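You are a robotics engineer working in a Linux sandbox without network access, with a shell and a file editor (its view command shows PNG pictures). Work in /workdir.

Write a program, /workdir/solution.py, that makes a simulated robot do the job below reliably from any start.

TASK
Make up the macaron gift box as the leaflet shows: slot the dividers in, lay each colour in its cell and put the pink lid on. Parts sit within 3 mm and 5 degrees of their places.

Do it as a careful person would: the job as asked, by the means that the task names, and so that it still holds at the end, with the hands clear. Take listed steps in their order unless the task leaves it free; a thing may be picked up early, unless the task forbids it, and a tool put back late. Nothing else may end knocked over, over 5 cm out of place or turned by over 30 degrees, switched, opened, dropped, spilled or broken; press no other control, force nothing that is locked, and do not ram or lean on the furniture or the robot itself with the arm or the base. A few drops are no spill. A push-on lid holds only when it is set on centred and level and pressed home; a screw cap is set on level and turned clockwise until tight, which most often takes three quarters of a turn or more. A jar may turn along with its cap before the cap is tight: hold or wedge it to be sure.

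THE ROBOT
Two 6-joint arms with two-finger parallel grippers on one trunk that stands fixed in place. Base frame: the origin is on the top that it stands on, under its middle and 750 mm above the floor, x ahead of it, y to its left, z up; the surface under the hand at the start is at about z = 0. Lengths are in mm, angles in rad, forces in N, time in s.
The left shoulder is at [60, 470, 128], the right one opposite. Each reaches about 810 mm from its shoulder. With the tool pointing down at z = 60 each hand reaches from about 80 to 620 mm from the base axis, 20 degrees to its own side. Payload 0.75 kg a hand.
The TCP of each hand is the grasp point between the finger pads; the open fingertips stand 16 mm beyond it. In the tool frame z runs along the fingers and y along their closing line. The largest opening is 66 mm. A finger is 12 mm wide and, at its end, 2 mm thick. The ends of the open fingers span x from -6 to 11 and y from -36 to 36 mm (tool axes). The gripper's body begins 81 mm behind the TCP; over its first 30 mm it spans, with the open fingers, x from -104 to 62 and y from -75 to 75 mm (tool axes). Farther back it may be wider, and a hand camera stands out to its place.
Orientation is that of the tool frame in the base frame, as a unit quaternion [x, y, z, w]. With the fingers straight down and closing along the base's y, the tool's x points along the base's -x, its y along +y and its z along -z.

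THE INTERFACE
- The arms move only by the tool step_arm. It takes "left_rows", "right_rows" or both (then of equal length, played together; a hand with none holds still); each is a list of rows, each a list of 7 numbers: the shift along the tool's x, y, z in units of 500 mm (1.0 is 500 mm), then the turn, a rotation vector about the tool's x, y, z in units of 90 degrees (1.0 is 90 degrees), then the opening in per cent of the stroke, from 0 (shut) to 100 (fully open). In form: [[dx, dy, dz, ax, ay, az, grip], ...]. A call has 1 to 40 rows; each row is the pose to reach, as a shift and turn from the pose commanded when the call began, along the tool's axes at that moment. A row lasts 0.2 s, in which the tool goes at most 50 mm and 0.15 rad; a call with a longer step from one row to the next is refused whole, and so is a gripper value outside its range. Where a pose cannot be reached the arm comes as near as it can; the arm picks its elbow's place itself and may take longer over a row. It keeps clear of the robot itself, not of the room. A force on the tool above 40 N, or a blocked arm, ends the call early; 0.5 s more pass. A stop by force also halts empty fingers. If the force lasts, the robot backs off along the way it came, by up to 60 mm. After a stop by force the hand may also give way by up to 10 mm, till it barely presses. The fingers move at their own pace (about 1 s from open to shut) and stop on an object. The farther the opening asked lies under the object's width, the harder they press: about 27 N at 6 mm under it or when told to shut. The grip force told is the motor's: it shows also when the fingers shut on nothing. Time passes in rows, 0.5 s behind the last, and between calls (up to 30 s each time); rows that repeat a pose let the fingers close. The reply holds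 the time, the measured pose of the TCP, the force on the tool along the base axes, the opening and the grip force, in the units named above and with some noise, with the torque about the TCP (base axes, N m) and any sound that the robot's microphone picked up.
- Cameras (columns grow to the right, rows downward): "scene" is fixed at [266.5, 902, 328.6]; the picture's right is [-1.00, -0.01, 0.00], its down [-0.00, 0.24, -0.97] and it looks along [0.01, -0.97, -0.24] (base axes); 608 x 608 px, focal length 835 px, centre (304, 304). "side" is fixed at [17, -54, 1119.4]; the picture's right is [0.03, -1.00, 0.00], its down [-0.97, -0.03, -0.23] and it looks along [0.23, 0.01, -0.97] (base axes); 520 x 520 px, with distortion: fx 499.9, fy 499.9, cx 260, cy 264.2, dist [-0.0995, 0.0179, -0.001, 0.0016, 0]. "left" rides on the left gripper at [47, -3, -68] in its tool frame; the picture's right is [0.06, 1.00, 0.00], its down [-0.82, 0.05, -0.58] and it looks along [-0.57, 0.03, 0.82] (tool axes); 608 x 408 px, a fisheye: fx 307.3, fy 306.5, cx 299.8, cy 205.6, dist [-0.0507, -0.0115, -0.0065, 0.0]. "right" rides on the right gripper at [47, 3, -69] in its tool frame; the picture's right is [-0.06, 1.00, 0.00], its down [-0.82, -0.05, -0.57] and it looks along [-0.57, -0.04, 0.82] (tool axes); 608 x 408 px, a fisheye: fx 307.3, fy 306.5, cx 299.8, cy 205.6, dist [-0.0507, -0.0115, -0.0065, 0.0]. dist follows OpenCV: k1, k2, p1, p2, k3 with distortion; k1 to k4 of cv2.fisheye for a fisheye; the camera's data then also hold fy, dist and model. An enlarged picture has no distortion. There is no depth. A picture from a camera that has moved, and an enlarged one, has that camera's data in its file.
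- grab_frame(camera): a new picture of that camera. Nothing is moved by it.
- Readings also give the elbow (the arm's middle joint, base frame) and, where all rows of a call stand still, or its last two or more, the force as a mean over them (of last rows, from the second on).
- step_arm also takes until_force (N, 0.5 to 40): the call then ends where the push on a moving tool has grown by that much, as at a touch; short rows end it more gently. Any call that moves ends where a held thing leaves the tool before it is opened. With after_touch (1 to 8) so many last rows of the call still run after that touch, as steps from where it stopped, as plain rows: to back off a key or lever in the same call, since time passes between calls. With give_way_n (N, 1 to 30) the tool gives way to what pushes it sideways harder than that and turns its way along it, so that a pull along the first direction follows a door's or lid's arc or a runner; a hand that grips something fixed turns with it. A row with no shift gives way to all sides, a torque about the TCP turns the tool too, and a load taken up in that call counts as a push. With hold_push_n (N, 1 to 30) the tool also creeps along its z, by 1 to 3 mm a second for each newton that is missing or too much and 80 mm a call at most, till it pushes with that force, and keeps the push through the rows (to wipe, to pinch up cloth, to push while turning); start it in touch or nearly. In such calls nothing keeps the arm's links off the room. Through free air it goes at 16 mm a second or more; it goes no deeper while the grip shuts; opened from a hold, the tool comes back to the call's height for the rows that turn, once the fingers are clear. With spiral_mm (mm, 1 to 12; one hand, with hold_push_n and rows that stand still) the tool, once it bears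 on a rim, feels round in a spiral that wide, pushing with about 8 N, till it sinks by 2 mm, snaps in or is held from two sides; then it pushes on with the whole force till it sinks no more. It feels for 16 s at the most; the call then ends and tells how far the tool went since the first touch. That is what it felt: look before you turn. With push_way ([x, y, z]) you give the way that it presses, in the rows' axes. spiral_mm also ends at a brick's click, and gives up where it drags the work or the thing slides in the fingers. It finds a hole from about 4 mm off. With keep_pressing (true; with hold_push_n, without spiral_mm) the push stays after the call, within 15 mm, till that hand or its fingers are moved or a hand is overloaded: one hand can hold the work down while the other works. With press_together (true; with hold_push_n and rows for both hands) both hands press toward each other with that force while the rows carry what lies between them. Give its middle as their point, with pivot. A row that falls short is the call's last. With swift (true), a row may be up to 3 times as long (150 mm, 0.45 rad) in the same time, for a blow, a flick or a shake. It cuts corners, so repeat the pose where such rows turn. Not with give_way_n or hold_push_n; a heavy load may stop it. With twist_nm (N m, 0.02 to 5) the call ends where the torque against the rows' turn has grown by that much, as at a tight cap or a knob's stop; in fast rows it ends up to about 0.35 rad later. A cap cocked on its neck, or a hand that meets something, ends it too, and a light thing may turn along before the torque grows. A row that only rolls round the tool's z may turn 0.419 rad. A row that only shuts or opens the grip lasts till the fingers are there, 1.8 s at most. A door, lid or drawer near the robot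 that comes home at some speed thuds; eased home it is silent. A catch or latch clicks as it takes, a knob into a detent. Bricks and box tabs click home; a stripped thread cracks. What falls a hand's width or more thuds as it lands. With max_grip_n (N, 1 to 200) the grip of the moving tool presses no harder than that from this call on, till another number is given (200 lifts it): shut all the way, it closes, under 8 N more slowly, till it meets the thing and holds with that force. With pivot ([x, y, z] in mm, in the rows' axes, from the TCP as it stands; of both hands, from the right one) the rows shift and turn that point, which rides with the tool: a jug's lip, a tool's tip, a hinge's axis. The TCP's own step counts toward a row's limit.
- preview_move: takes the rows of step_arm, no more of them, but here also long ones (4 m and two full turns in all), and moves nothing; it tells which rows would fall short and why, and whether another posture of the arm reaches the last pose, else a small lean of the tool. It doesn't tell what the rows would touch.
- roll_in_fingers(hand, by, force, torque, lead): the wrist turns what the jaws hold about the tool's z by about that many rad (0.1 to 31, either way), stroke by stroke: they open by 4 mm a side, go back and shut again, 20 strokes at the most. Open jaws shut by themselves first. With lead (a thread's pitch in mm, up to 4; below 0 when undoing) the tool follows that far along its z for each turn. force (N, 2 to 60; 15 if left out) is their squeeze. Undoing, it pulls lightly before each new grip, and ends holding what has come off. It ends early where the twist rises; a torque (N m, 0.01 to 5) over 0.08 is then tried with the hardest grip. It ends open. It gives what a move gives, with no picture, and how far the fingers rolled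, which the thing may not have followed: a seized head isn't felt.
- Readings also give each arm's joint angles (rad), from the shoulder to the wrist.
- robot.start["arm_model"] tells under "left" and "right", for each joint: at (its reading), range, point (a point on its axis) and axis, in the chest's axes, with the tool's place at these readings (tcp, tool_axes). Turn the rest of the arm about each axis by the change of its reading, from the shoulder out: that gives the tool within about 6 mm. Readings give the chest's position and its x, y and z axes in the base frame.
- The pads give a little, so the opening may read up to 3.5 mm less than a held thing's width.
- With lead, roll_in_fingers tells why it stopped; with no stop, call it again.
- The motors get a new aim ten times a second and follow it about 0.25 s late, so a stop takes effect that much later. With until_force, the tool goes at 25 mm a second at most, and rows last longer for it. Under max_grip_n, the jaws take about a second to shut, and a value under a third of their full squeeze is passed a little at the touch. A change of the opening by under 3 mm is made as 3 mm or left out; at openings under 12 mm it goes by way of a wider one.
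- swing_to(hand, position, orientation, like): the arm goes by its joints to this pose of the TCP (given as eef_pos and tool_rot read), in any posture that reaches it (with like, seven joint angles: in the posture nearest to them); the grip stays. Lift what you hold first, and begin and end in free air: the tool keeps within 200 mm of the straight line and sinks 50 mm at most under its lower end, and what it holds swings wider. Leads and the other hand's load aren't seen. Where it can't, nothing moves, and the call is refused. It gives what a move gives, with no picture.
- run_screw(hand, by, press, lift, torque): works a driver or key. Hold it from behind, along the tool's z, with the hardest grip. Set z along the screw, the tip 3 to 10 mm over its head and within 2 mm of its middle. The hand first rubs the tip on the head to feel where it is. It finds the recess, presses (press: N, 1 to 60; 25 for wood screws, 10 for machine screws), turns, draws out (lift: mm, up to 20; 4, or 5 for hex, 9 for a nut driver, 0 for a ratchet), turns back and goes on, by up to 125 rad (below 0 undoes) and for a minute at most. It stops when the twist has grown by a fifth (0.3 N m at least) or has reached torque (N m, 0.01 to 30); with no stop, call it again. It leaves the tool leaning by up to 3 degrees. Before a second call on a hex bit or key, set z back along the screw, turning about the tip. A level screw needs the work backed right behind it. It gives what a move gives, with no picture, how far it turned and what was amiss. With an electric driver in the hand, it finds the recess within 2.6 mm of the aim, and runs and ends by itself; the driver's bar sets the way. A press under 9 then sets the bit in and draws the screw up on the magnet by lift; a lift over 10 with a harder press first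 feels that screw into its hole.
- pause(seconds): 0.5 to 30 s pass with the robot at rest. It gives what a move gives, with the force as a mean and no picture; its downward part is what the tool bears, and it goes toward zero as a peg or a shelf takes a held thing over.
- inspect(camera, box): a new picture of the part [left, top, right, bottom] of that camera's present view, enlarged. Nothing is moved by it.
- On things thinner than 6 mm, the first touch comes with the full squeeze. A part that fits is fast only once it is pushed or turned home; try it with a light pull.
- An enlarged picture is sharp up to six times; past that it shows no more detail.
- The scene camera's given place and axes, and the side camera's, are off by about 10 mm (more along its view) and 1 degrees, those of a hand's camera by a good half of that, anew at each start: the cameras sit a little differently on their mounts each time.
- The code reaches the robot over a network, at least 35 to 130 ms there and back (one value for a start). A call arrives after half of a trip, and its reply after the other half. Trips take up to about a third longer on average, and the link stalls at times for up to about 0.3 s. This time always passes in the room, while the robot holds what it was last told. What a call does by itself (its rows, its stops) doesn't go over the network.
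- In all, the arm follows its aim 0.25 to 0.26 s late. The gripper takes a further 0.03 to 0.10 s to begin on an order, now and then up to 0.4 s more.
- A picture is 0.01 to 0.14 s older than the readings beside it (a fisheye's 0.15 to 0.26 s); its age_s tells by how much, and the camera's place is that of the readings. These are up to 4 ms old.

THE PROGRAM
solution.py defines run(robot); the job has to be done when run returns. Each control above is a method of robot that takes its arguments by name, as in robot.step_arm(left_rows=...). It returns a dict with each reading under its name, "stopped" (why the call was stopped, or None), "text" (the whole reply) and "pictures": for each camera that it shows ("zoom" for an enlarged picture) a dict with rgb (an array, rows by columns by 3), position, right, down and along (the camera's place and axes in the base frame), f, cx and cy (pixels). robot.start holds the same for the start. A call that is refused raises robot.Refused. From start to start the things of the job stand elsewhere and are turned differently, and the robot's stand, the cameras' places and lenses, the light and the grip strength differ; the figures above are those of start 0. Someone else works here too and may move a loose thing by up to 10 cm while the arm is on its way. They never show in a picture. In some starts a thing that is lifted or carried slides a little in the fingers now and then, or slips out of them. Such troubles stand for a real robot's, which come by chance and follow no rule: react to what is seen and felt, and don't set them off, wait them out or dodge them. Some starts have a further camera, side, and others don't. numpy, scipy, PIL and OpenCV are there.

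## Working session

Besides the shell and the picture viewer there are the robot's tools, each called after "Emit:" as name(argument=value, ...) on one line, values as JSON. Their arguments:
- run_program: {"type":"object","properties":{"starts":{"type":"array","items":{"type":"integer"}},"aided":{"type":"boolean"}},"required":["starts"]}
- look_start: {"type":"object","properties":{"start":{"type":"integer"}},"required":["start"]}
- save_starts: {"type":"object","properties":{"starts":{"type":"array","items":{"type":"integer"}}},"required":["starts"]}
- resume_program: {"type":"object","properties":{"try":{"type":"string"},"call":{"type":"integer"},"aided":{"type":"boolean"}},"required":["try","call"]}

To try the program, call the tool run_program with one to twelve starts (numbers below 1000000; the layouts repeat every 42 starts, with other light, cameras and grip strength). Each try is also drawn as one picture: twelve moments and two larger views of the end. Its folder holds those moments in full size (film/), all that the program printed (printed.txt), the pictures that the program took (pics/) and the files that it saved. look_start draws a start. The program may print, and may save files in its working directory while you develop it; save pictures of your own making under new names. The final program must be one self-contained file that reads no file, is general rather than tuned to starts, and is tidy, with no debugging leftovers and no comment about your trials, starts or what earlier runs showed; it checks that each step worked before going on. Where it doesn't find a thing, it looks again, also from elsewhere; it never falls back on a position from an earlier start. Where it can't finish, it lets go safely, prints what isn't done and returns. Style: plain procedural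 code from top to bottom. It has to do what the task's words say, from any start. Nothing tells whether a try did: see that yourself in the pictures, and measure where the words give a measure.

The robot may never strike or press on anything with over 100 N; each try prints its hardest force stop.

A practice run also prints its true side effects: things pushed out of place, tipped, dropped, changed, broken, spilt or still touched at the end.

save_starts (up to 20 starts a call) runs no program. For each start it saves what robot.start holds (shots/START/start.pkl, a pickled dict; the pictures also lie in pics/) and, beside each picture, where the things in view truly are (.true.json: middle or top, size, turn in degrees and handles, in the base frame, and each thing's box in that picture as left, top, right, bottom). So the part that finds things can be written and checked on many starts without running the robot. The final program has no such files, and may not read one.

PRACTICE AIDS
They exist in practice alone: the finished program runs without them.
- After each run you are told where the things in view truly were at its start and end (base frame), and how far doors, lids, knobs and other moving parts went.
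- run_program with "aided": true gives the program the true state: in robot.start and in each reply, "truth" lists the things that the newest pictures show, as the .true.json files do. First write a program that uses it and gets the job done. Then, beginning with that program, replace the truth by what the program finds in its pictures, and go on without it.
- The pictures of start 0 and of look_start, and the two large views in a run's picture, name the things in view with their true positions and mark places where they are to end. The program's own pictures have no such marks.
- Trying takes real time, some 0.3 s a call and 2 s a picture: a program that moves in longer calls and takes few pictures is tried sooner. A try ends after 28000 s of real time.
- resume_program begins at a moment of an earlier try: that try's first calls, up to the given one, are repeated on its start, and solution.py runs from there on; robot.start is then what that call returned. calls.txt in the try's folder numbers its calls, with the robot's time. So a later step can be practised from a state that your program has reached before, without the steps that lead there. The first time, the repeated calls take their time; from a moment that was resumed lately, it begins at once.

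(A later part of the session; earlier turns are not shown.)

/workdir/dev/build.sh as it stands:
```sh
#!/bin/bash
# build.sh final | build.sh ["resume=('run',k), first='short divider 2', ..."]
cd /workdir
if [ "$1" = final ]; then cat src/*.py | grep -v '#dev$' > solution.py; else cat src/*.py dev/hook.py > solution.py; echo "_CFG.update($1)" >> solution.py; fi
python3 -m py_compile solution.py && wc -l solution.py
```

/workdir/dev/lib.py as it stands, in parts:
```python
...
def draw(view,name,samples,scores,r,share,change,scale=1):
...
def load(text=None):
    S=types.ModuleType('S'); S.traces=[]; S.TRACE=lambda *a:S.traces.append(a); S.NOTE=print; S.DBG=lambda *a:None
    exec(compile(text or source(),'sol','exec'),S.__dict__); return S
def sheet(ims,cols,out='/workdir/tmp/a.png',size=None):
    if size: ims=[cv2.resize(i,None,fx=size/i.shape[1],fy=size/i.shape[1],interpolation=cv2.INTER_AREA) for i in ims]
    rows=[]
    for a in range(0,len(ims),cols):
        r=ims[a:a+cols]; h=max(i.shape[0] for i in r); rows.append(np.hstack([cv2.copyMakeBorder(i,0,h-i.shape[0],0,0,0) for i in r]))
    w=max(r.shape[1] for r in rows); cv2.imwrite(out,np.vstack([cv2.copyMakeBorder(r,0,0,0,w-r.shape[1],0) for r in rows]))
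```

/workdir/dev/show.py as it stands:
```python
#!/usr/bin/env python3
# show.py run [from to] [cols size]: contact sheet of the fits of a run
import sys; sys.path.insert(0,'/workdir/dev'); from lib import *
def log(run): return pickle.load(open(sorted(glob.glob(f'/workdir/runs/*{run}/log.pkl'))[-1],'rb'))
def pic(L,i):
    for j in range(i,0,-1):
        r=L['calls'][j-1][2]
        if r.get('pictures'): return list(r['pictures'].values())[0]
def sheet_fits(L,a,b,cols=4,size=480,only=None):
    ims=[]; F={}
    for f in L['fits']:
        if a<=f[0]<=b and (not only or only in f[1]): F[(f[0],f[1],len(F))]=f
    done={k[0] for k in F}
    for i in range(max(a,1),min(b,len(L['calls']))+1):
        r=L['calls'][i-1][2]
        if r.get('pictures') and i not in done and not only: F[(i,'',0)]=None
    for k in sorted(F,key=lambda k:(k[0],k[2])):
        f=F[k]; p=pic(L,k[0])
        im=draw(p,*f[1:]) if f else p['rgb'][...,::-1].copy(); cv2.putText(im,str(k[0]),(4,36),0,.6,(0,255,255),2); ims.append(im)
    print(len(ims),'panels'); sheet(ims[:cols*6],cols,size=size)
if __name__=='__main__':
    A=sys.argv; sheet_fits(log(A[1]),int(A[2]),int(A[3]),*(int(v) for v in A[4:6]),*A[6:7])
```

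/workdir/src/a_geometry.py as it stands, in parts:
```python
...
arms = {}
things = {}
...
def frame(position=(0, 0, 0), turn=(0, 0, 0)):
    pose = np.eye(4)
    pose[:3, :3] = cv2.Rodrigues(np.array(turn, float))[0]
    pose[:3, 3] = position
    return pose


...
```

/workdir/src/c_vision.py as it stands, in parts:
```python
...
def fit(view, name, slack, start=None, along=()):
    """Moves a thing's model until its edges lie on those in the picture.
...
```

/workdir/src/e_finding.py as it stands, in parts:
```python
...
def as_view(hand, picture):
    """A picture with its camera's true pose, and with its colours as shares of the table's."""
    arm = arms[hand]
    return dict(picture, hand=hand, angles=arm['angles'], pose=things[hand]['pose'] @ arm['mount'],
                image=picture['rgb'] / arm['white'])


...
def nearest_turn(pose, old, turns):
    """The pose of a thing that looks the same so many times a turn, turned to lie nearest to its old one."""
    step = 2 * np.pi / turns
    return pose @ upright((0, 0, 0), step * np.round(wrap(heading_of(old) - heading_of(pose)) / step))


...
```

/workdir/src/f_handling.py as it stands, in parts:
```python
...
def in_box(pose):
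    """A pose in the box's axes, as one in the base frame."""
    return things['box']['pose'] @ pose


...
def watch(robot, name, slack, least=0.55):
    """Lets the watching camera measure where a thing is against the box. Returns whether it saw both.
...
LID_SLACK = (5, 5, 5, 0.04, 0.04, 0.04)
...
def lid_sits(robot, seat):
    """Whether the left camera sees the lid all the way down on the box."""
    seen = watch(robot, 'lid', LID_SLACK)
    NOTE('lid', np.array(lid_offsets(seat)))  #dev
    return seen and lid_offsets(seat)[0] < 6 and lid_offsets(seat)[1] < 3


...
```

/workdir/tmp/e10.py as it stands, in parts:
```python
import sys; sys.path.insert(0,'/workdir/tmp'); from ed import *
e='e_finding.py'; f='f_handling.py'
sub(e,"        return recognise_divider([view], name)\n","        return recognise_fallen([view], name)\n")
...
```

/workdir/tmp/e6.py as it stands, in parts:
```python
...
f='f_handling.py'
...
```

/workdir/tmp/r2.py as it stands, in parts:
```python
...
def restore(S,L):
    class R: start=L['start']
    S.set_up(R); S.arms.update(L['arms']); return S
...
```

```bash
cd /workdir && python3 dev/show.py 039_start41 444 455 2 640 lid; grep -n "def sheet" -A10 dev/lib.py; cat src/c_vision.py
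```

```text
15 panels
18:def sheet(ims,cols,out='/workdir/tmp/a.png',size=None):
19-    if size: ims=[cv2.resize(i,None,fx=size/i.shape[1],fy=size/i.shape[1],interpolation=cv2.INTER_AREA) for i in ims]
20-    rows=[]
21-    for a in range(0,len(ims),cols):
22-        r=ims[a:a+cols]; h=max(i.shape[0] for i in r); rows.append(np.hstack([cv2.copyMakeBorder(i,0,h-i.shape[0],0,0,0) for i in r]))
23-    w=max(r.shape[1] for r in rows); cv2.imwrite(out,np.vstack([cv2.copyMakeBorder(r,0,0,0,w-r.shape[1],0) for r in rows]))

# ---------------------------------------------------------------- cameras and colours

def camera_pose(picture):
    axes = np.transpose([picture['right'], picture['down'], picture['along']])
    return frame(picture['position'], Rotation.from_matrix(axes).as_rotvec())


def fisheye_radius(view, angle):
    return angle * np.polyval(list(view['dist'][::-1]) + [1], angle * angle)


def project(view, points):
    """The pixels of points that are given in the camera's axes."""
    x, y, z = np.atleast_2d(points).T
    if view.get('model') == 'fisheye':
        radius = np.hypot(x, y) + 1e-9
        scale = fisheye_radius(view, np.minimum(np.arctan2(radius, z), 1.45)) / radius
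    else:
        scale = 1 / np.maximum(z, 1e-3)
    return np.c_[view['f'] * x * scale + view['cx'], view.get('fy', view['f']) * y * scale + view['cy']]


def rays(view, pixels):
    x, y = ((pixels - (view['cx'], view['cy'])) / (view['f'], view.get('fy', view['f']))).T
    radius = np.hypot(x, y) + 1e-9
    if view.get('model') == 'fisheye':
        angles = np.linspace(0, 1.45, 600)
        angle = np.interp(radius, fisheye_radius(view, angles), angles)
    else:
        angle = np.arctan(radius)
    return np.c_[np.sin(angle) * x / radius, np.sin(angle) * y / radius, np.cos(angle)]


def in_picture(view, pixels):
    height, width = view['rgb'].shape[:2]
    inside = np.all((pixels > 4) & (pixels < (width - 5, height - 5)), 1)
    if view.get('model') == 'fisheye':
        inside &= np.linalg.norm(pixels - (width / 2, height / 2), axis=1) < width / 2 - 8
    return inside


def chroma(colours):
    logs = np.log(np.maximum(colours, 0) + 0.02)
    return np.stack([logs[..., 0] - logs[..., 1], logs[..., 2] - logs[..., 1]], -1)


def table_colour(pictures):
    """The table's colour in a camera: the greenest of the colours that fill much of its pictures."""
    colours = np.concatenate([cv2.GaussianBlur(picture['rgb'].astype(np.float32), (0, 0), 1)[::2, ::2].reshape(-1, 3)
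                              for picture in pictures])
    colours = colours[(colours[:, 1] > 60) & (colours.max(1) < 250)]
    tints = chroma(colours)
    counts, reds, blues = np.histogram2d(*tints.T, bins=80, range=[(-0.8, 0.8)] * 2)
    counts = cv2.GaussianBlur(counts, (0, 0), 1)
    summits = np.argwhere((counts >= cv2.dilate(counts, np.ones((5, 5)))) & (counts > 0.2 * counts.max()))
    row, column = min(summits, key=lambda summit: 2 * summit[0] + summit[1])
    centre = np.array([reds[row], blues[column]]) + 0.01
    for _ in range(3):
        near = np.linalg.norm(tints - centre, axis=1) < 0.05
        centre = tints[near].mean(0)
    return (np.exp([centre[0], 0, centre[1]]) * np.median(colours[near, 1])).astype(np.float32)


def likeness(colours, material):
    """How well colours, given as shares of the table's colour, suit a material: from 0 to 1."""
    light = colours[..., 1] + 0.3 * colours[..., 0]
    if material == FINGER:
        return np.clip((0.65 - light) / 0.2, 0, 1)
    if material == OTHER:
        return np.zeros(light.shape)
    start, end, tolerance = (np.array(part) for part in TINTS[material])
    tints = chroma(colours) - start
    share = np.clip(tints @ (end - start) / np.sum((end - start) ** 2), 0, 1)
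    miss = np.sum((tints - share[..., None] * (end - start)) ** 2, -1) / tolerance ** 2
    darkest = 0.25 if material in (TABLE, CARD) else 0.1
    return np.exp(-0.5 * miss) * np.clip((light - darkest) / 0.12, 0, 1)


# ---------------------------------------------------------------- fitting models to pictures

def cast(scene, directions):
    """What rays from the camera meet: its distance, material, index in the scene, and whether it faces up."""
    count = len(directions)
    depth, material = np.full(count, np.inf), np.full(count, TABLE)
    owner, lit = np.full(count, -1), np.ones(count, bool)
    for index, (shape, pose) in enumerate(scene):
        centre = apply(pose, shape['centre'])
        outside = centre @ centre - shape['radius'] ** 2
        near = np.flatnonzero(directions @ centre > (np.sqrt(outside) if outside > 0 else -np.inf))
        if not len(near):
            continue
        back, planes = inverse(pose).astype(np.float32), shape['planes']
        slope = planes[..., :3] @ (back[:3, :3] @ directions[near].T.astype(np.float32))
        slope[np.abs(slope) < 1e-7] = 1e-7
        crossing = -(planes[..., :3] @ back[:3, 3] + planes[..., 3])[..., None] / slope
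        entries = np.where(slope < 0, crossing, -np.inf)
        enter = entries.max(1)
        enter[(enter > np.where(slope > 0, crossing, np.inf).min(1)) | (enter < 0)] = np.inf
        hit = np.flatnonzero(enter.min(0) < depth[near])
        first, ray = enter[:, hit].argmin(0), near[hit]
        depth[ray], material[ray], owner[ray] = enter[first, hit], shape['materials'][first], index
        lit[ray] = planes[first, entries[first, :, hit].argmax(1), 2] > 0.9
    return depth, material, owner, lit


def pick(samples, chosen):
    return {key: values[chosen] for key, values in samples.items()}


def expected_edges(view, scene, members, edges, pose):
    """Points along the edges where the picture should change from one material to another.

    The edges belong to the first so many members of the scene and are given in the frame pose.
    """
    ways = edges[:, 1] - edges[:, 0]
    probes = edges[:, :1] + ways[:, None] * np.linspace(0, 1, 5)[:, None]
    paths = project(view, apply(pose, probes.reshape(-1, 3))).reshape(len(edges), -1, 2)
    lengths = np.minimum(np.linalg.norm(np.diff(paths, axis=1), axis=2).sum(1), 1500) + 1e-6
    marks = np.arange(2, lengths.sum(), 4.0)
    which = np.searchsorted(np.cumsum(lengths), marks)
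    points = edges[which, 1] - ways[which] * ((np.cumsum(lengths)[which] - marks) / lengths[which])[:, None]
    seen = apply(pose, points)
    pixels = project(view, seen)
    tangents = project(view, apply(pose, points + 1e-3 * ways[which])) - pixels
    normals = tangents[:, ::-1] * (-1, 1) / (np.linalg.norm(tangents, axis=1, keepdims=True) + 1e-12)
    samples = pick(dict(points=points, seen=seen, pixels=pixels, normals=normals),
                   (seen[:, 2] > 5) & in_picture(view, pixels))
    distances = np.linalg.norm(samples['seen'], axis=1)
    samples = pick(samples, cast(scene, samples['seen'] / distances[:, None])[0] > distances - 0.3)
    across = samples['pixels'][:, None] + np.array([[-2], [-0.15], [0.15], [2]]) * samples['normals'][:, None]
    _, sides, owner, lit = (part.reshape(-1, 4) for part in cast(scene, rays(view, across.reshape(-1, 2))))
    own = (owner >= 0) & (owner < members)
    plain = (sides[:, 0] == sides[:, 1]) & (sides[:, 2] == sides[:, 3])
    crease = (sides == PINK).all(1) & (lit[:, 0] == lit[:, 1]) & (lit[:, 1] != lit[:, 2]) & (lit[:, 2] == lit[:, 3])
    samples.update(sides=sides[:, 1:3], own=own[:, 1:3] & (sides[:, 1:3] != OTHER), lit=lit[:, 2])
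    return pick(samples, plain & ((sides[:, 1] != sides[:, 2]) | crease) & samples['own'].any(1))


def find_edges(view, samples, reach):
    """How far along its normal each expected edge lies in the picture, and how clear it is there."""
    steps = np.arange(-2 * reach - 9, 2 * reach + 10) / 2
    middle = np.arange(9, len(steps) - 9)
    offsets, scores = np.zeros((2, len(samples['pixels'])))
    for pair in np.unique(samples['sides'], axis=0):
        chosen = np.all(samples['sides'] == pair, 1)
        group, rows = pick(samples, chosen), np.arange(chosen.sum())
        spots = group['pixels'][:, None] + steps[:, None] * group['normals'][:, None]
        aside = group['normals'][:, None, ::-1] * (1.5, -1.5)
        colours = np.maximum(sum(cv2.remap(view['image'], (spots + way * aside).astype(np.float32), None,
                                           cv2.INTER_CUBIC) for way in (-1, 0, 1)) / 3, 0)
        flanks = [sum(colours[:, middle + way * step] for step in (3, 4, 5)) / 3 for way in (-1, 1)]
        by_light = pair[0] == pair[1] or FINGER in pair or set(pair) == {TABLE, SLATE}
        brighter = np.log((flanks[1].sum(2) + 0.1) / (flanks[0].sum(2) + 0.1))
        if by_light:
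            rising = np.where(group['lit'] if pair[0] == pair[1] else np.full(len(rows), pair[0] > pair[1]), 1, -1)
            contrast = rising[:, None] * brighter / 0.4
        else:
            contrast = np.linalg.norm(chroma(flanks[1]) - chroma(flanks[0]), axis=2)
            contrast /= 0.15 if pair.max() in (SLATE, CARD, BEIGE) else 0.3
            if pair.max() in COLOUR_NAMES:
                contrast += np.maximum(0, np.sign(pair[1] - pair[0]) * brighter) / 0.8
        suit = np.tanh(np.maximum(contrast, 0))
        for side in (0, 1):
            unlike = np.where(group['own'][:, side, None], 0, 0.6 * (1 - likeness(flanks[side], pair[1 - side])))
            suit = suit * np.sqrt(np.maximum(likeness(flanks[side], pair[side]), unlike))
        best = np.argmax(suit * (1 - 0.3 * (steps[middle] / (reach + 1)) ** 2), 1)
        if by_light:
            weights = np.outer(rising, (1, 1, 1))
        else:
            dull, vivid = (flanks[side][rows, best] for side in np.argsort(pair))
            in_shade = (pair.max() in COLOUR_NAMES) & (dull.sum(1) < 0.6 * vivid.sum(1))
            alike = np.where(in_shade, 1, np.sum(dull * vivid, 1) / (np.sum(dull * dull, 1) + 1e-6))
            weights = (vivid - alike[:, None] * dull) * np.sign(pair[1] - pair[0])
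        signal = np.einsum('nsc,nc->ns', colours, weights)
        slope = np.zeros_like(signal)
        slope[:, 2:-2] = signal[:, 3:-1] + signal[:, 4:] - signal[:, 1:-3] - signal[:, :-4]
        window = middle[best][:, None] + np.arange(-5, 6)
        peak = window[rows, slope[rows[:, None], window].argmax(1)]
        before, top, after = (slope[rows, peak + way] for way in (-1, 0, 1))
        between = (after - before) / np.maximum(2 * (2 * top - before - after), 1e-9)
        offsets[chosen], scores[chosen] = steps[peak] + 0.5 * np.clip(between, -1, 1), suit[rows, best]
    return offsets, scores


def fit(view, name, slack, start=None, along=()):
    """Moves a thing's model until its edges lie on those in the picture.

    The slack tells how far its pose may be off, along and about its own axes. Other things that hide
    parts of it can go along. Returns the pose and the share of the expected edges that were found there.
    """
    to_camera, back = inverse(view['pose']), inverse(things[name]['pose'])
    members = {other: back @ things[other]['pose'] for other in family(name) + list(along)}
    edges = np.concatenate([apply(within, things[other]['shape']['edges']) for other, within in members.items()
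                            if other == name or name != 'box'])
    around = [(thing['shape'], to_camera @ thing['pose']) for other, thing in things.items() if other not in members]
    start = to_camera @ (things[name]['pose'] if start is None else start)
    slack, change = np.array(slack, float), np.zeros(6)
    reach = int(np.clip(1.5 * slack[:3].max() * view['f'] / np.linalg.norm(start[:3, 3]), 6, 28))
    nudges = np.diag([0.01] * 3 + [1e-4] * 3)

    def along_normals(change):
        seen = apply(start @ frame(change[:3], change[3:]), found['points'])
        return np.sum(project(view, seen) * found['normals'], 1)

    for repeat in range(14):
        pose = start @ frame(change[:3], change[3:])
        scene = [(things[other]['shape'], pose @ within) for other, within in members.items()] + around
        samples = expected_edges(view, scene, len(members), edges, pose)
        offsets, scores = find_edges(view, samples, reach)
        found = pick(samples, scores > 0.4)
        if len(found['points']) < 10:
            return view['pose'] @ start, 0
        before = along_normals(change)
        goal = before + offsets[scores > 0.4]
        rough = np.maximum(1, 0.5 * view['f'] / np.linalg.norm(found['seen'], axis=1))
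        for step in range(6):
            now = along_normals(change)
            slopes = np.transpose([(along_normals(change + nudge) - now) / nudge.sum() for nudge in nudges])
            weighted = slopes.T / (np.maximum(0.25 * rough, reach / 2 * 0.7 ** step) ** 2 + (now - goal) ** 2) / 4
            change = change - np.linalg.solve(weighted @ slopes + np.diag(slack ** -2),
                                              weighted @ (now - goal) + change / slack ** 2)
        now = along_normals(change)
        moved = np.abs(now - before).max()
        if moved < 0.4 and reach == 2:
            break
        if moved < reach / 3 or repeat > 7:
            reach = max(2, reach // 2)
    share = np.sum(np.abs(now - goal) < 1.2 * rough) / max(len(scores), 25)
    TRACE(view, name, samples, scores, now - goal, share, change)  #dev
    return view['pose'] @ start @ frame(change[:3], change[3:]), share


def best_fit(*results):
    return max(results, key=lambda result: result[1])
```

```bash
cd /workdir && python3 - <<'E'
import sys; sys.path.insert(0,'/workdir/dev'); from show import *
ims=[]
for run,k in (('039_start41',444),('036_start90',None)):
    L=log(run); F=[f for f in L['fits'] if f[1]=='lid']
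    k=k or F[-1][0]; f=[f for f in F if f[0]==k][0]; ims.append(draw(pic(L,k),*f[1:]))
sheet(ims,2,size=760)
E
```

```text
(no output)
```

View /workdir/tmp/a.png

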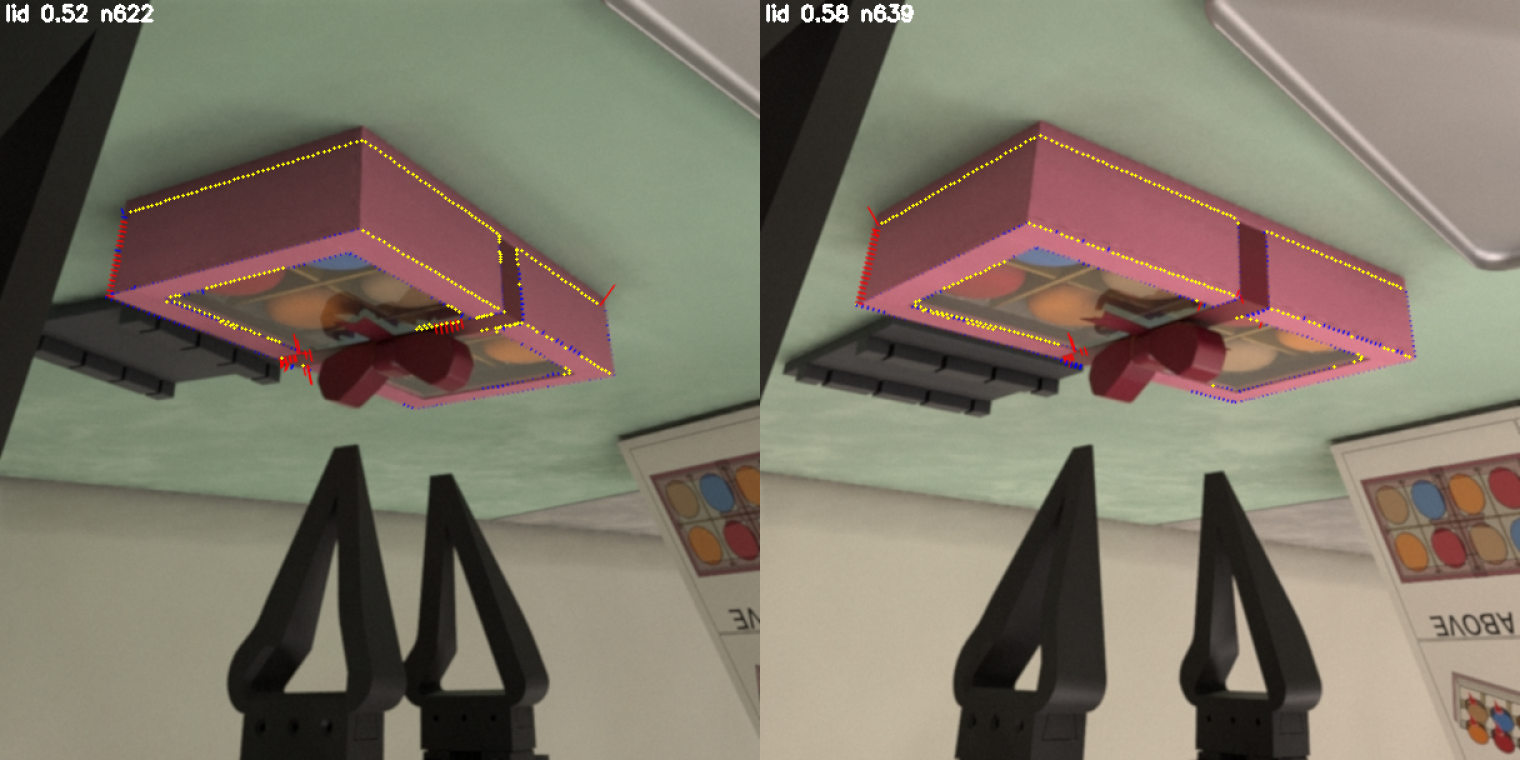

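```bash
cd /workdir && cat > tmp/u3.py <<'E'
import sys; sys.path.insert(0,'/workdir/tmp'); from r3 import *
import glob,os
S=load()
for d in sorted(glob.glob('/workdir/runs/039_*')+glob.glob('/workdir/runs/036_start9*')+glob.glob('/workdir/runs/036_start8[456]')):
    run=os.path.basename(d); L=log(run); restore(S,L)
    ks=[int(n[1:n.index(']')]) for n in L['notes'] if '] refine left lid' in n]
    out=[]
    for k in ks:
        snap=L['snaps'][k]
        for h,a in snap['arms'].items(): S.arms[h].update(a)
        for n,t in snap['things'].items(): S.things[n].update(t)
        seat=S.nearest_turn(S.in_box(S.frame((0,0,S.PLINTH))),S.things['lid']['pose'],2)
        h=S.things['lid']['pose'][2,3]-seat[2,3]
        if not 8<h<35: continue
        v=S.as_view('left',pic(L,k)); S.things['lid']['on']=None
        p,s=S.fit(v,'lid',S.LID_SLACK,seat); out.append('h%.0f->%.0f s%.2f'%(h,p[2,3]-seat[2,3],s))
    print(run,out)
E
python3 tmp/u3.py
```

```text
036_start84 ['h30->3 s0.21', 'h13->3 s0.19']
036_start85 ['h30->3 s0.22', 'h13->-0 s0.11']
036_start86 ['h30->5 s0.18', 'h13->-5 s0.22']
036_start90 ['h29->2 s0.22', 'h13->-0 s0.11']
036_start91 ['h30->-1 s0.24', 'h12->12 s0.75']
036_start92 ['h29->1 s0.24', 'h12->3 s0.24']
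036_start93 ['h30->2 s0.22', 'h12->3 s0.19']
039_start29 ['h29->2 s0.24', 'h12->0 s0.13']
039_start37 ['h30->4 s0.21', 'h12->-0 s0.13']
039_start41 ['h30->6 s0.23', 'h14->-0 s0.11']
039_start79 ['h35->1 s0.24', 'h29->2 s0.23', 'h12->1 s0.17']
```

```bash
cd /workdir && python3 - <<'E'
import sys; sys.path.insert(0,'tmp'); from ed import *
sub('f_handling.py',"    seen = watch(robot, 'lid', LID_SLACK)\n","    seen = watch(robot, 'lid', LID_SLACK, 0.4)\n")
sub('f_handling.py',"        watch(robot, 'lid', LID_SLACK)\n","        watch(robot, 'lid', LID_SLACK, 0.4)\n")
E
dev/build.sh "far=(580,600), nudge=True"
```

```text
1951 solution.py
```

Emit:
run_program(starts=[74,75,76,77,78,80])

```text
start 74: the program ran to its end; ended at 789 s after 497 calls; force stops 0; side effects: none; picture: runs/040_start74/film.png
truly, at the start (base frame, mm): gift box middle [393.0, -41.0, 13.0], turned -172.0 degrees; long divider middle [256.0, -249.0, 20.0], turned -116.0 degrees; short divider middle [170.0, -207.0, 20.0], turned -116.0 degrees; short divider middle [199.0, -221.0, 20.0], turned -116.0 degrees; short divider middle [227.0, -235.0, 20.0], turned -116.0 degrees; red macaron middle [409.0, 293.0, 17.0], turned -84.0 degrees; orange macaron middle [489.0, 227.0, 17.0], turned -47.0 degrees; blue macaron middle [329.0, 358.0, 17.0], turned -10.0 degrees; beige macaron middle [344.0, 213.0, 17.0], turned 27.0 degrees; blue macaron middle [417.0, 220.0, 17.0], turned -73.0 degrees; beige macaron middle [402.0, 365.0, 17.0], turned -36.0 degrees; red macaron middle [482.0, 300.0, 17.0], turned 1.0 degrees; orange macaron middle [337.0, 285.0, 17.0], turned 38.0 degrees; gift box lid middle [397.0, -250.0, 26.0], turned -78.0 degrees; divider rack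 middle [213.0, -228.0, 8.0], turned -116.0 degrees; square tray middle [409.0, 293.0, 6.0], turned -84.0 degrees
truly, at the end (base frame, mm): gift box middle [235.0, -38.0, 13.0], turned 160.0 degrees; long divider middle [234.0, -38.0, 16.0], turned -20.0 degrees; short divider middle [188.0, -20.0, 16.0], turned -111.0 degrees; short divider middle [282.0, -55.0, 16.0], turned -110.0 degrees; short divider middle [235.0, -38.0, 16.0], turned -110.0 degrees; red macaron middle [156.0, -35.0, 17.0], turned -88.0 degrees; orange macaron middle [314.0, -40.0, 17.0], turned -157.0 degrees; blue macaron middle [250.0, -70.0, 17.0], turned -60.0 degrees; beige macaron middle [220.0, -6.0, 17.0], turned -8.0 degrees; blue macaron middle [173.0, 13.0, 17.0], turned 87.0 degrees; beige macaron middle [296.0, -87.0, 17.0], turned -87.0 degrees; red macaron middle [267.0, -22.0, 17.0], turned -80.0 degrees; orange macaron middle [203.0, -53.0, 17.0], turned -12.0 degrees; gift box lid middle [235.0, -38.0, 32.0], turned -20.0 degrees; black macaron middle [474.0, 373.0, 17.0], turned -84.0 degrees; square tray middle [409.0, 293.0, 6.0], turned -84.0 degrees
The gift box is made up.

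start 75: the program ran to its end; ended at 733 s after 456 calls; force stops 0; side effects: none; picture: runs/040_start75/film.png
truly, at the start (base frame, mm): gift box middle [186.0, -68.0, 13.0], turned 33.0 degrees; long divider middle [383.0, -340.0, 20.0], turned -97.0 degrees; short divider middle [287.0, -329.0, 20.0], turned -97.0 degrees; short divider middle [319.0, -333.0, 20.0], turned -97.0 degrees; short divider middle [351.0, -336.0, 20.0], turned -97.0 degrees; red macaron middle [370.0, 228.0, 17.0], turned -120.0 degrees; orange macaron middle [396.0, 128.0, 17.0], turned -83.0 degrees; blue macaron middle [344.0, 328.0, 17.0], turned -46.0 degrees; beige macaron middle [270.0, 202.0, 17.0], turned -9.0 degrees; blue macaron middle [333.0, 165.0, 17.0], turned -109.0 degrees; beige macaron middle [407.0, 291.0, 17.0], turned -72.0 degrees; red macaron middle [433.0, 191.0, 17.0], turned -35.0 degrees; orange macaron middle [307.0, 265.0, 17.0], turned 2.0 degrees; gift box lid middle [545.0, -385.0, 26.0], turned 55.0 degrees; square tray middle [370.0, 228.0, 6.0], turned -120.0 degrees; black macaron middle [470.0, 254.0, 17.0], turned -120.0 degrees
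truly, at the end (base frame, mm): gift box middle [216.0, -6.0, 13.0], turned 70.0 degrees; long divider middle [216.0, -6.0, 16.0], turned -110.0 degrees; short divider middle [198.0, -53.0, 16.0], turned -20.0 degrees; short divider middle [233.0, 41.0, 16.0], turned -20.0 degrees; short divider middle [216.0, -6.0, 16.0], turned -20.0 degrees; red macaron middle [212.0, -84.0, 17.0], turned -155.0 degrees; orange macaron middle [219.0, 74.0, 17.0], turned -118.0 degrees; blue macaron middle [167.0, -68.0, 17.0], turned -110.0 degrees; beige macaron middle [185.0, -20.0, 17.0], turned 17.0 degrees; blue macaron middle [248.0, 9.0, 17.0], turned -129.0 degrees; beige macaron middle [266.0, 56.0, 17.0], turned -62.0 degrees; red macaron middle [202.0, 26.0, 17.0], turned 140.0 degrees; orange macaron middle [231.0, -38.0, 17.0], turned -33.0 degrees; gift box lid middle [216.0, -6.0, 32.0], turned 70.0 degrees; divider rack middle [335.0, -334.0, 8.0], turned -97.0 degrees; square tray middle [370.0, 228.0, 6.0], turned -120.0 degrees
The gift box is made up.

start 76: the program ran to its end; ended at 785 s after 484 calls; force stops 0; side effects: none; picture: runs/040_start76/film.png
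truly, at the start (base frame, mm): gift box middle [321.0, -28.0, 13.0], turned -137.0 degrees; long divider middle [354.0, -265.0, 20.0], turned -72.0 degrees; short divider middle [263.0, -294.0, 20.0], turned -72.0 degrees; short divider middle [293.0, -284.0, 20.0], turned -72.0 degrees; short divider middle [324.0, -275.0, 20.0], turned -72.0 degrees; red macaron middle [335.0, 279.0, 17.0], turned -110.0 degrees; orange macaron middle [378.0, 185.0, 17.0], turned -73.0 degrees; blue macaron middle [292.0, 373.0, 17.0], turned -36.0 degrees; beige macaron middle [241.0, 236.0, 17.0], turned 1.0 degrees; blue macaron middle [310.0, 211.0, 17.0], turned -99.0 degrees; beige macaron middle [360.0, 348.0, 17.0], turned -62.0 degrees; red macaron middle [404.0, 254.0, 17.0], turned -25.0 degrees; orange macaron middle [267.0, 305.0, 17.0], turned 12.0 degrees; gift box lid middle [470.0, -315.0, 26.0], turned -90.0 degrees; black macaron middle [429.0, 322.0, 17.0], turned -110.0 degrees; square tray middle [335.0, 279.0, 6.0], turned -110.0 degrees
truly, at the end (base frame, mm): gift box middle [237.0, -38.0, 13.0], turned -150.0 degrees; long divider middle [237.0, -38.0, 16.0], turned 31.0 degrees; short divider middle [194.0, -63.0, 16.0], turned -59.0 degrees; short divider middle [280.0, -12.0, 16.0], turned -60.0 degrees; short divider middle [237.0, -37.0, 16.0], turned -59.0 degrees; red macaron middle [186.0, -97.0, 17.0], turned -141.0 degrees; orange macaron middle [228.0, -72.0, 17.0], turned -119.0 degrees; blue macaron middle [160.0, -53.0, 17.0], turned 38.0 degrees; beige macaron middle [204.0, -28.0, 17.0], turned -31.0 degrees; blue macaron middle [272.0, -47.0, 17.0], turned 155.0 degrees; beige macaron middle [314.0, -21.0, 17.0], turned -107.0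 degrees; red macaron middle [247.0, -3.0, 17.0], turned -103.0 degrees; orange macaron middle [289.0, 22.0, 17.0], turned -18.0 degrees; gift box lid middle [237.0, -38.0, 32.0], turned -150.0 degrees; divider rack middle [311.0, -279.0, 8.0], turned -73.0 degrees; square tray middle [335.0, 279.0, 6.0], turned -110.0 degrees
The gift box is made up.

start 77: the program ran to its end; ended at 761 s after 495 calls; force stops 0; side effects: none; picture: runs/040_start77/film.png
truly, at the start (base frame, mm): gift box middle [311.0, -38.0, 13.0], turned 172.0 degrees; long divider middle [230.0, -296.0, 20.0], turned -96.0 degrees; short divider middle [134.0, -286.0, 20.0], turned -96.0 degrees; short divider middle [166.0, -290.0, 20.0], turned -96.0 degrees; short divider middle [198.0, -293.0, 20.0], turned -96.0 degrees; red macaron middle [312.0, 266.0, 17.0], turned -93.0 degrees; orange macaron middle [381.0, 189.0, 17.0], turned -56.0 degrees; blue macaron middle [244.0, 343.0, 17.0], turned -19.0 degrees; beige macaron middle [235.0, 198.0, 17.0], turned 18.0 degrees; blue macaron middle [308.0, 193.0, 17.0], turned -82.0 degrees; beige macaron middle [317.0, 339.0, 17.0], turned -45.0 degrees; red macaron middle [385.0, 262.0, 17.0], turned -8.0 degrees; orange macaron middle [239.0, 271.0, 17.0], turned 29.0 degrees; gift box lid middle [407.0, -413.0, 26.0], turned -64.0 degrees; square tray middle [312.0, 266.0, 6.0], turned -93.0 degrees; black macaron middle [389.0, 335.0, 17.0], turned -93.0 degrees
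truly, at the end (base frame, mm): gift box middle [245.0, -21.0, 13.0], turned 163.0 degrees; long divider middle [245.0, -21.0, 16.0], turned -17.0 degrees; short divider middle [197.0, -7.0, 16.0], turned -107.0 degrees; short divider middle [293.0, -36.0, 16.0], turned -107.0 degrees; short divider middle [245.0, -21.0, 16.0], turned -107.0 degrees; red macaron middle [276.0, -4.0, 17.0], turned -128.0 degrees; orange macaron middle [324.0, -18.0, 17.0], turned -74.0 degrees; blue macaron middle [179.0, 24.0, 17.0], turned 6.0 degrees; beige macaron middle [310.0, -66.0, 17.0], turned 1.0 degrees; blue macaron middle [262.0, -53.0, 17.0], turned -104.0 degrees; beige macaron middle [227.0, 10.0, 17.0], turned -88.0 degrees; red macaron middle [166.0, -25.0, 17.0], turned -40.0 degrees; orange macaron middle [214.0, -38.0, 17.0], turned 0.0 degrees; gift box lid middle [245.0, -22.0, 32.0], turned -17.0 degrees; black macaron middle [389.0, 335.0, 17.0], turned -93.0 degrees; square tray middle [312.0, 266.0, 6.0], turned -93.0 degrees
Trouble: the box slipped out of the fingers.
The gift box is made up.

start 78: the program ran to its end; ended at 738 s after 459 calls; force stops 0; side effects: none; picture: runs/040_start78/film.png
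truly, at the start (base frame, mm): gift box middle [276.0, 19.0, 13.0], turned -67.0 degrees; long divider middle [234.0, -237.0, 20.0], turned -96.0 degrees; short divider middle [139.0, -227.0, 20.0], turned -96.0 degrees; short divider middle [171.0, -230.0, 20.0], turned -96.0 degrees; short divider middle [202.0, -234.0, 20.0], turned -96.0 degrees; red macaron middle [341.0, 316.0, 17.0], turned -110.0 degrees; orange macaron middle [383.0, 222.0, 17.0], turned -73.0 degrees; blue macaron middle [298.0, 410.0, 17.0], turned -36.0 degrees; beige macaron middle [247.0, 273.0, 17.0], turned 1.0 degrees; blue macaron middle [315.0, 248.0, 17.0], turned -99.0 degrees; beige macaron middle [366.0, 385.0, 17.0], turned -62.0 degrees; red macaron middle [409.0, 291.0, 17.0], turned -25.0 degrees; orange macaron middle [272.0, 342.0, 17.0], turned 12.0 degrees; gift box lid middle [419.0, -336.0, 26.0], turned 153.0 degrees; black macaron middle [434.0, 359.0, 17.0], turned -110.0 degrees; square tray middle [341.0, 316.0, 6.0], turned -110.0 degrees
truly, at the end (base frame, mm): gift box middle [270.0, -3.0, 13.0], turned -29.0 degrees; long divider middle [269.0, -4.0, 16.0], turned 151.0 degrees; short divider middle [226.0, 21.0, 16.0], turned -119.0 degrees; short divider middle [313.0, -28.0, 16.0], turned -119.0 degrees; short divider middle [270.0, -4.0, 16.0], turned -119.0 degrees; red macaron middle [192.0, 11.0, 17.0], turned 160.0 degrees; orange macaron middle [348.0, -19.0, 17.0], turned 32.0 degrees; blue macaron middle [277.0, -38.0, 17.0], turned -97.0 degrees; beige macaron middle [260.0, 31.0, 17.0], turned -15.0 degrees; blue macaron middle [216.0, 55.0, 17.0], turned -115.0 degrees; beige macaron middle [323.0, -62.0, 17.0], turned -121.0 degrees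; red macaron middle [303.0, 6.0, 17.0], turned -40.0 degrees; orange macaron middle [235.0, -13.0, 17.0], turned -33.0 degrees; gift box lid middle [270.0, -4.0, 32.0], turned 151.0 degrees; square tray middle [341.0, 316.0, 6.0], turned -110.0 degrees; black macaron middle [434.0, 359.0, 17.0], turned -110.0 degrees
The gift box is made up.

start 80: the program ran to its end; ended at 725 s after 441 calls; force stops 0; side effects: none; picture: runs/040_start80/film.png
truly, at the start (base frame, mm): gift box middle [278.0, 5.0, 13.0], turned 176.0 degrees; long divider middle [356.0, -205.0, 20.0], turned -87.0 degrees; short divider middle [260.0, -210.0, 20.0], turned -87.0 degrees; short divider middle [292.0, -208.0, 20.0], turned -87.0 degrees; short divider middle [324.0, -206.0, 20.0], turned -87.0 degrees; red macaron middle [397.0, 241.0, 17.0], turned -85.0 degrees; orange macaron middle [476.0, 174.0, 17.0], turned -48.0 degrees; blue macaron middle [318.0, 307.0, 17.0], turned -11.0 degrees; beige macaron middle [331.0, 162.0, 17.0], turned 26.0 degrees; blue macaron middle [404.0, 168.0, 17.0], turned -74.0 degrees; beige macaron middle [391.0, 314.0, 17.0], turned -37.0 degrees; red macaron middle [470.0, 247.0, 17.0], turned 0.0 degrees; orange macaron middle [325.0, 235.0, 17.0], turned 37.0 degrees; gift box lid middle [384.0, -443.0, 26.0], turned 12.0 degrees; divider rack middle [308.0, -207.0, 8.0], turned -87.0 degrees; square tray middle [397.0, 241.0, 6.0], turned -85.0 degrees
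truly, at the end (base frame, mm): gift box middle [216.0, -20.0, 13.0], turned -130.0 degrees; long divider middle [216.0, -20.0, 16.0], turned -130.0 degrees; short divider middle [184.0, -59.0, 16.0], turned -39.0 degrees; short divider middle [248.0, 18.0, 16.0], turned -40.0 degrees; short divider middle [216.0, -20.0, 16.0], turned -40.0 degrees; red macaron middle [213.0, 16.0, 17.0], turned -139.0 degrees; orange macaron middle [245.0, 54.0, 17.0], turned 108.0 degrees; blue macaron middle [149.0, -62.0, 17.0], turned -5.0 degrees; beige macaron middle [182.0, -23.0, 17.0], turned 3.0 degrees; blue macaron middle [251.0, -17.0, 17.0], turned -84.0 degrees; beige macaron middle [284.0, 21.0, 17.0], turned -62.0 degrees; red macaron middle [187.0, -94.0, 17.0], turned -130.0 degrees; orange macaron middle [220.0, -55.0, 17.0], turned -2.0 degrees; gift box lid middle [217.0, -20.0, 32.0], turned 50.0 degrees; black macaron middle [464.0, 320.0, 17.0], turned -85.0 degrees; square tray middle [397.0, 241.0, 6.0], turned -85.0 degrees
The gift box is made up.
```

```bash
cd /workdir && for d in runs/040_*; do echo == $(basename $d); grep -E "box move|lean .* 0\.[123] |lies|NUDGE|nudge|TROUB|no post|cut short|again" $d/notes.txt | awk '/lean/{p=1} /lies/&&!p{next} /lies/{p=0} {print}' | cut -c1-110 | awk 'NR<=16'; done; python3 tmp/t12.py 039 040
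```

```text
== 040_start74
[50] box move right [391.57 -40.53  -0.21] [230. -20.   0.] -20.0 586.9645677825217
[282] lean orange macaron 1 0.1 571.0
[305] lies (75, 25) [ 0.51 -0.05  0.25]
[370] lean blue macaron 2 0.1 572.0
[394] lies (25, -25) [ 0.64 -0.48  0.19]
[394] lean beige macaron 2 0.3 605.0
[422] PRACTICE NUDGE [ 0.38 -0.4   0.13]
[422] nudge failed the left hand does not reach its work
[423] lies (75, -25) [ 0.26 -0.26  0.21]
[448] lean orange macaron 1 0.1 568.0
[450] lies (75, 25) [ 0.57 -0.18  0.52]
[454] lean blue macaron 2 0.1 572.0
[456] lies (25, -25) [ 0.57 -0.61  0.31]
[456] lean beige macaron 2 0.3 604.0
[458] lies (75, -25) [ 0.1  -0.21  0.43]
== 040_start75
[49] box move right [185.37 -68.71   0.02] [220. -10.   0.] 70.0 581.1573411097821
[302] lean red macaron 2 0.1 578.0
[327] lies (-75, -25) [0.43 0.75 0.16]
[405] lean red macaron 2 0.1 577.0
[407] lies (-75, -25) [0.58 0.79 0.37]
== 040_start76
[49] box move right [320.45 -29.67  -0.85] [240. -40.   0.] 30.0 582.9966390402348
[298] lean red macaron 2 0.2 578.0
[328] PRACTICE NUDGE [ 0.49 -0.79  0.29]
[338] no posture left [186.36 -95.56  66.32] -1.8437678959232886
[341] lies (-75, -25) [ 0.37 -0.55  0.39]
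[341] lean orange macaron 2 0.1 568.0
[365] lies (-25, -25) [-0.    0.03  0.3 ]
[439] lean red macaron 2 0.2 579.0
[441] lies (-75, -25) [ 0.43 -0.58  0.54]
[441] lean orange macaron 2 0.1 568.0
[443] lies (-25, -25) [-0.29  0.05  0.58]
== 040_start77
[49] box move right [304.73 -42.49  -0.04] [230. -15.   0.] -20.0 582.3744204285005
[61] cut short right stopped in row 6 (right hand): the held thing left the tool; the commanded pose is now th
[61] TROUBLE the box slipped out of the fingers 
[389] lean beige macaron 2 0.2 595.0
[425] PRACTICE NUDGE [0.18 0.18 0.21]
[442] lies (75, -25) [-0.01 -0.13  0.12]
[454] lean blue macaron 2 0.1 562.0
[457] lies (25, -25) [ 0.34 -0.94  0.33]
[457] lean beige macaron 2 0.2 595.0
[459] lies (75, -25) [-0.13  0.01  0.36]
== 040_start78
[48] box move left [265.21  18.02   0.1 ] [270.   5.   0.] -30.0 586.141971263056
[380] lean beige macaron 2 0.2 590.0
[404] PRACTICE NUDGE [ 0.06 -0.27  0.27]
[404] nudge failed the left hand does not reach its work
[405] lies (75, -25) [ 0.   -0.2   0.46]
[420] lean beige macaron 2 0.2 590.0
[422] lies (75, -25) [-0.08 -0.12  0.64]
== 040_start80
[50] box move left [276.01   4.64  -0.15] [220. -25.   0.] 50.0 583.2875561342238
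[294] lean red macaron 2 0.1 578.0
[317] lies (-75, -25) [-0.37  0.45  0.33]
[397] lean red macaron 2 0.1 577.0
[399] lies (-75, -25) [-0.25  0.41  0.52]
039_start29 [(31, 426, 'right', '', array([ 457., -237.,   42.])), (39, 424, 'right', '', array([ 457., -237.,   62.])), (40, 433, 'right', 'lid', array([ 459., -232.,   61.]))]
```

```bash
cd /workdir && grep -l "leaf.pkl" tmp/*.py; cat tmp/t11.py | head -50; ls runs/037_start32/film; for n in 32 33 34 35 36 37 38 39 40 41; do ls shots/$n/pics | grep -c side; done | tr '\n' ' '
```

```text
tmp/t11.py
tmp/t12.py
import sys; sys.path.insert(0,'/workdir/tmp'); from r3 import *
import glob,os
out={}
runs=sorted(glob.glob('/workdir/runs/031_*')+glob.glob('/workdir/runs/025_*')+glob.glob('/workdir/runs/020_*')+glob.glob('/workdir/runs/030_*')+glob.glob('/workdir/runs/028_*')+glob.glob('/workdir/runs/026_*'))
for d in runs:
    run=os.path.basename(d); lay=int(run.split('start')[1])%42
    if lay in out: continue
    L=log(run); S=restore(load(),L)
    ks=[k+1 for k in range(50) if L['calls'][k][0]=='grab_frame']
    vs=[]
    for k in ks:
        v=state(S,L,k); h=v['hand']; v['pose']=S.true_tool(h,v['angles'])[0]@S.arms[h]['mount']; vs.append(v)
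    for n in list(S.things): 
        if n!='x': S.things[n]['pose']=S.UNSEEN
    # silhouette fit: table pixels must not lie inside the board, paper-like ones should
    P=[];Q=[]
    for v in vs:
        im=cv2.GaussianBlur(v['image'],(0,0),1); g=np.stack(np.meshgrid(np.arange(4,604,5),np.arange(4,404,5)),-1).reshape(-1,2); g=g[S.in_picture(v,g)]
        c=im[g[:,1],g[:,0]]; t=S.likeness(c,S.TABLE)>.5; dark=c[:,1]<.35
        R=S.rays(v,g.astype(float))@v['pose'][:3,:3].T; o=v['pose'][:3,3]
        ok=(R[:,2]<-.15)&~dark; f=o+R*(-o[2]/np.minimum(R[:,2],-.1))[:,None]; ok&=(f[:,0]>420)&(f[:,0]<700)&(np.abs(f[:,1])<340)
        P.append(np.c_[np.tile(o,(ok.sum(),1)),R[ok]]); Q.append(t[ok])
    P=np.concatenate(P);Q=np.concatenate(Q)
    def cost(p):
        T=S.inverse(S.upright((p[0],p[1],0),p[2])); o=S.apply(T,P[:,:3]); r=P[:,3:]@T[:3,:3].T
        n=np.array([1,0,-.505]); s=-(o@n)/(r@n); x=o+r*s[:,None]
        m=np.minimum(np.minimum(x[:,2],265-x[:,2]),210-np.abs(x[:,1])); m[s<0]=-99; ins=1/(1+np.exp(-np.clip(m/2,-30,30)))
        return (ins*Q).sum()*2+((1-ins)*~Q).sum()
    from scipy.optimize import minimize
    b=min(((cost((x,y,0)),(x,y,0)) for x in range(460,560,15) for y in range(-80,81,20)))[1]
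    r=minimize(lambda p:cost((p[0],p[1],p[2]/200)),b,method='Nelder-Mead',options=dict(initial_simplex=np.array(b)+np.r_[[np.zeros(3)],np.eye(3)*10],xatol=.5,fatol=1))
    out[lay]=(r.x[0],r.x[1],r.x[2]/200); print(run,lay,np.round([r.x[0]+96.5,r.x[1],np.degrees(r.x[2]/200)-90]),flush=True)
pickle.dump(out,open('/workdir/tmp/leaf.pkl','wb'))
00_0s.png
01_34s.png
02_83s.png
03_116s.png
04_158s.png
05_203s.png
06_271s.png
07_341s.png
08_424s.png
09_526s.png
10_659s.png
11_803s.png
3 3 3 3 3 3 3 3 3 3 
```

```bash
cd /workdir && sed -e "s#^out={}#out=pickle.load(open('/workdir/tmp/leaf.pkl','rb'))#" -e "s#^runs=.*#runs=sorted(sum((glob.glob(f'/workdir/runs/{r}_*') for r in sys.argv[1:]),[]))#" tmp/t11.py > tmp/u4.py && python3 tmp/u4.py 039 040 && python3 tmp/t12.py 039 040; python3 - <<'E'
import sys; sys.path.insert(0,'/workdir/dev'); from lib import *
ims=[]
for n in range(32,42):
    im=cv2.imread(f'/workdir/shots/{n}/pics/000_side.png'); ims.append(cv2.resize(im[90:300,130:400],None,fx=1.5,fy=1.5,interpolation=cv2.INTER_CUBIC))
sheet(ims,4)
E
```

```text
039_start37 37 [611.  48. -83.]
039_start41 41 [670.  18. -88.]
040_start74 32 [667.   5. -90.]
040_start75 33 [666. -40. -89.]
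040_start76 34 [649. -59. -91.]
040_start77 35 [581.  37. -86.]
040_start78 36 [607.  -3. -92.]
040_start80 38 [651. -32. -87.]
039_start29 [(31, 426, 'right', '', array([ 457., -237.,   42.])), (39, 424, 'right', '', array([ 457., -237.,   62.])), (40, 433, 'right', 'lid', array([ 459., -232.,   61.]))]
039_start37 111
039_start41 [(30, 57, 'left', 'box', array([381.,  79.,  41.]))]
039_start79 110
040_start74 59
040_start75 [(23, 429, 'right', 'lid', array([ 549., -385.,   62.])), (42, 430, 'right', 'lid', array([ 535., -386.,  100.]))]
040_start76 [(30, 460, 'right', 'lid', array([ 462., -319.,   62.]))]
040_start77 [(19, 298, 'left', '', array([377., 189.,  28.])), (25, 303, 'left', 'orange macaron 1', array([380., 184.,  45.])), (29, 296, 'left', '', array([376., 188.,  49.]))]
040_start78 54
040_start80 [(39, 275, 'left', '', array([468., 175.,  27.]))]
```

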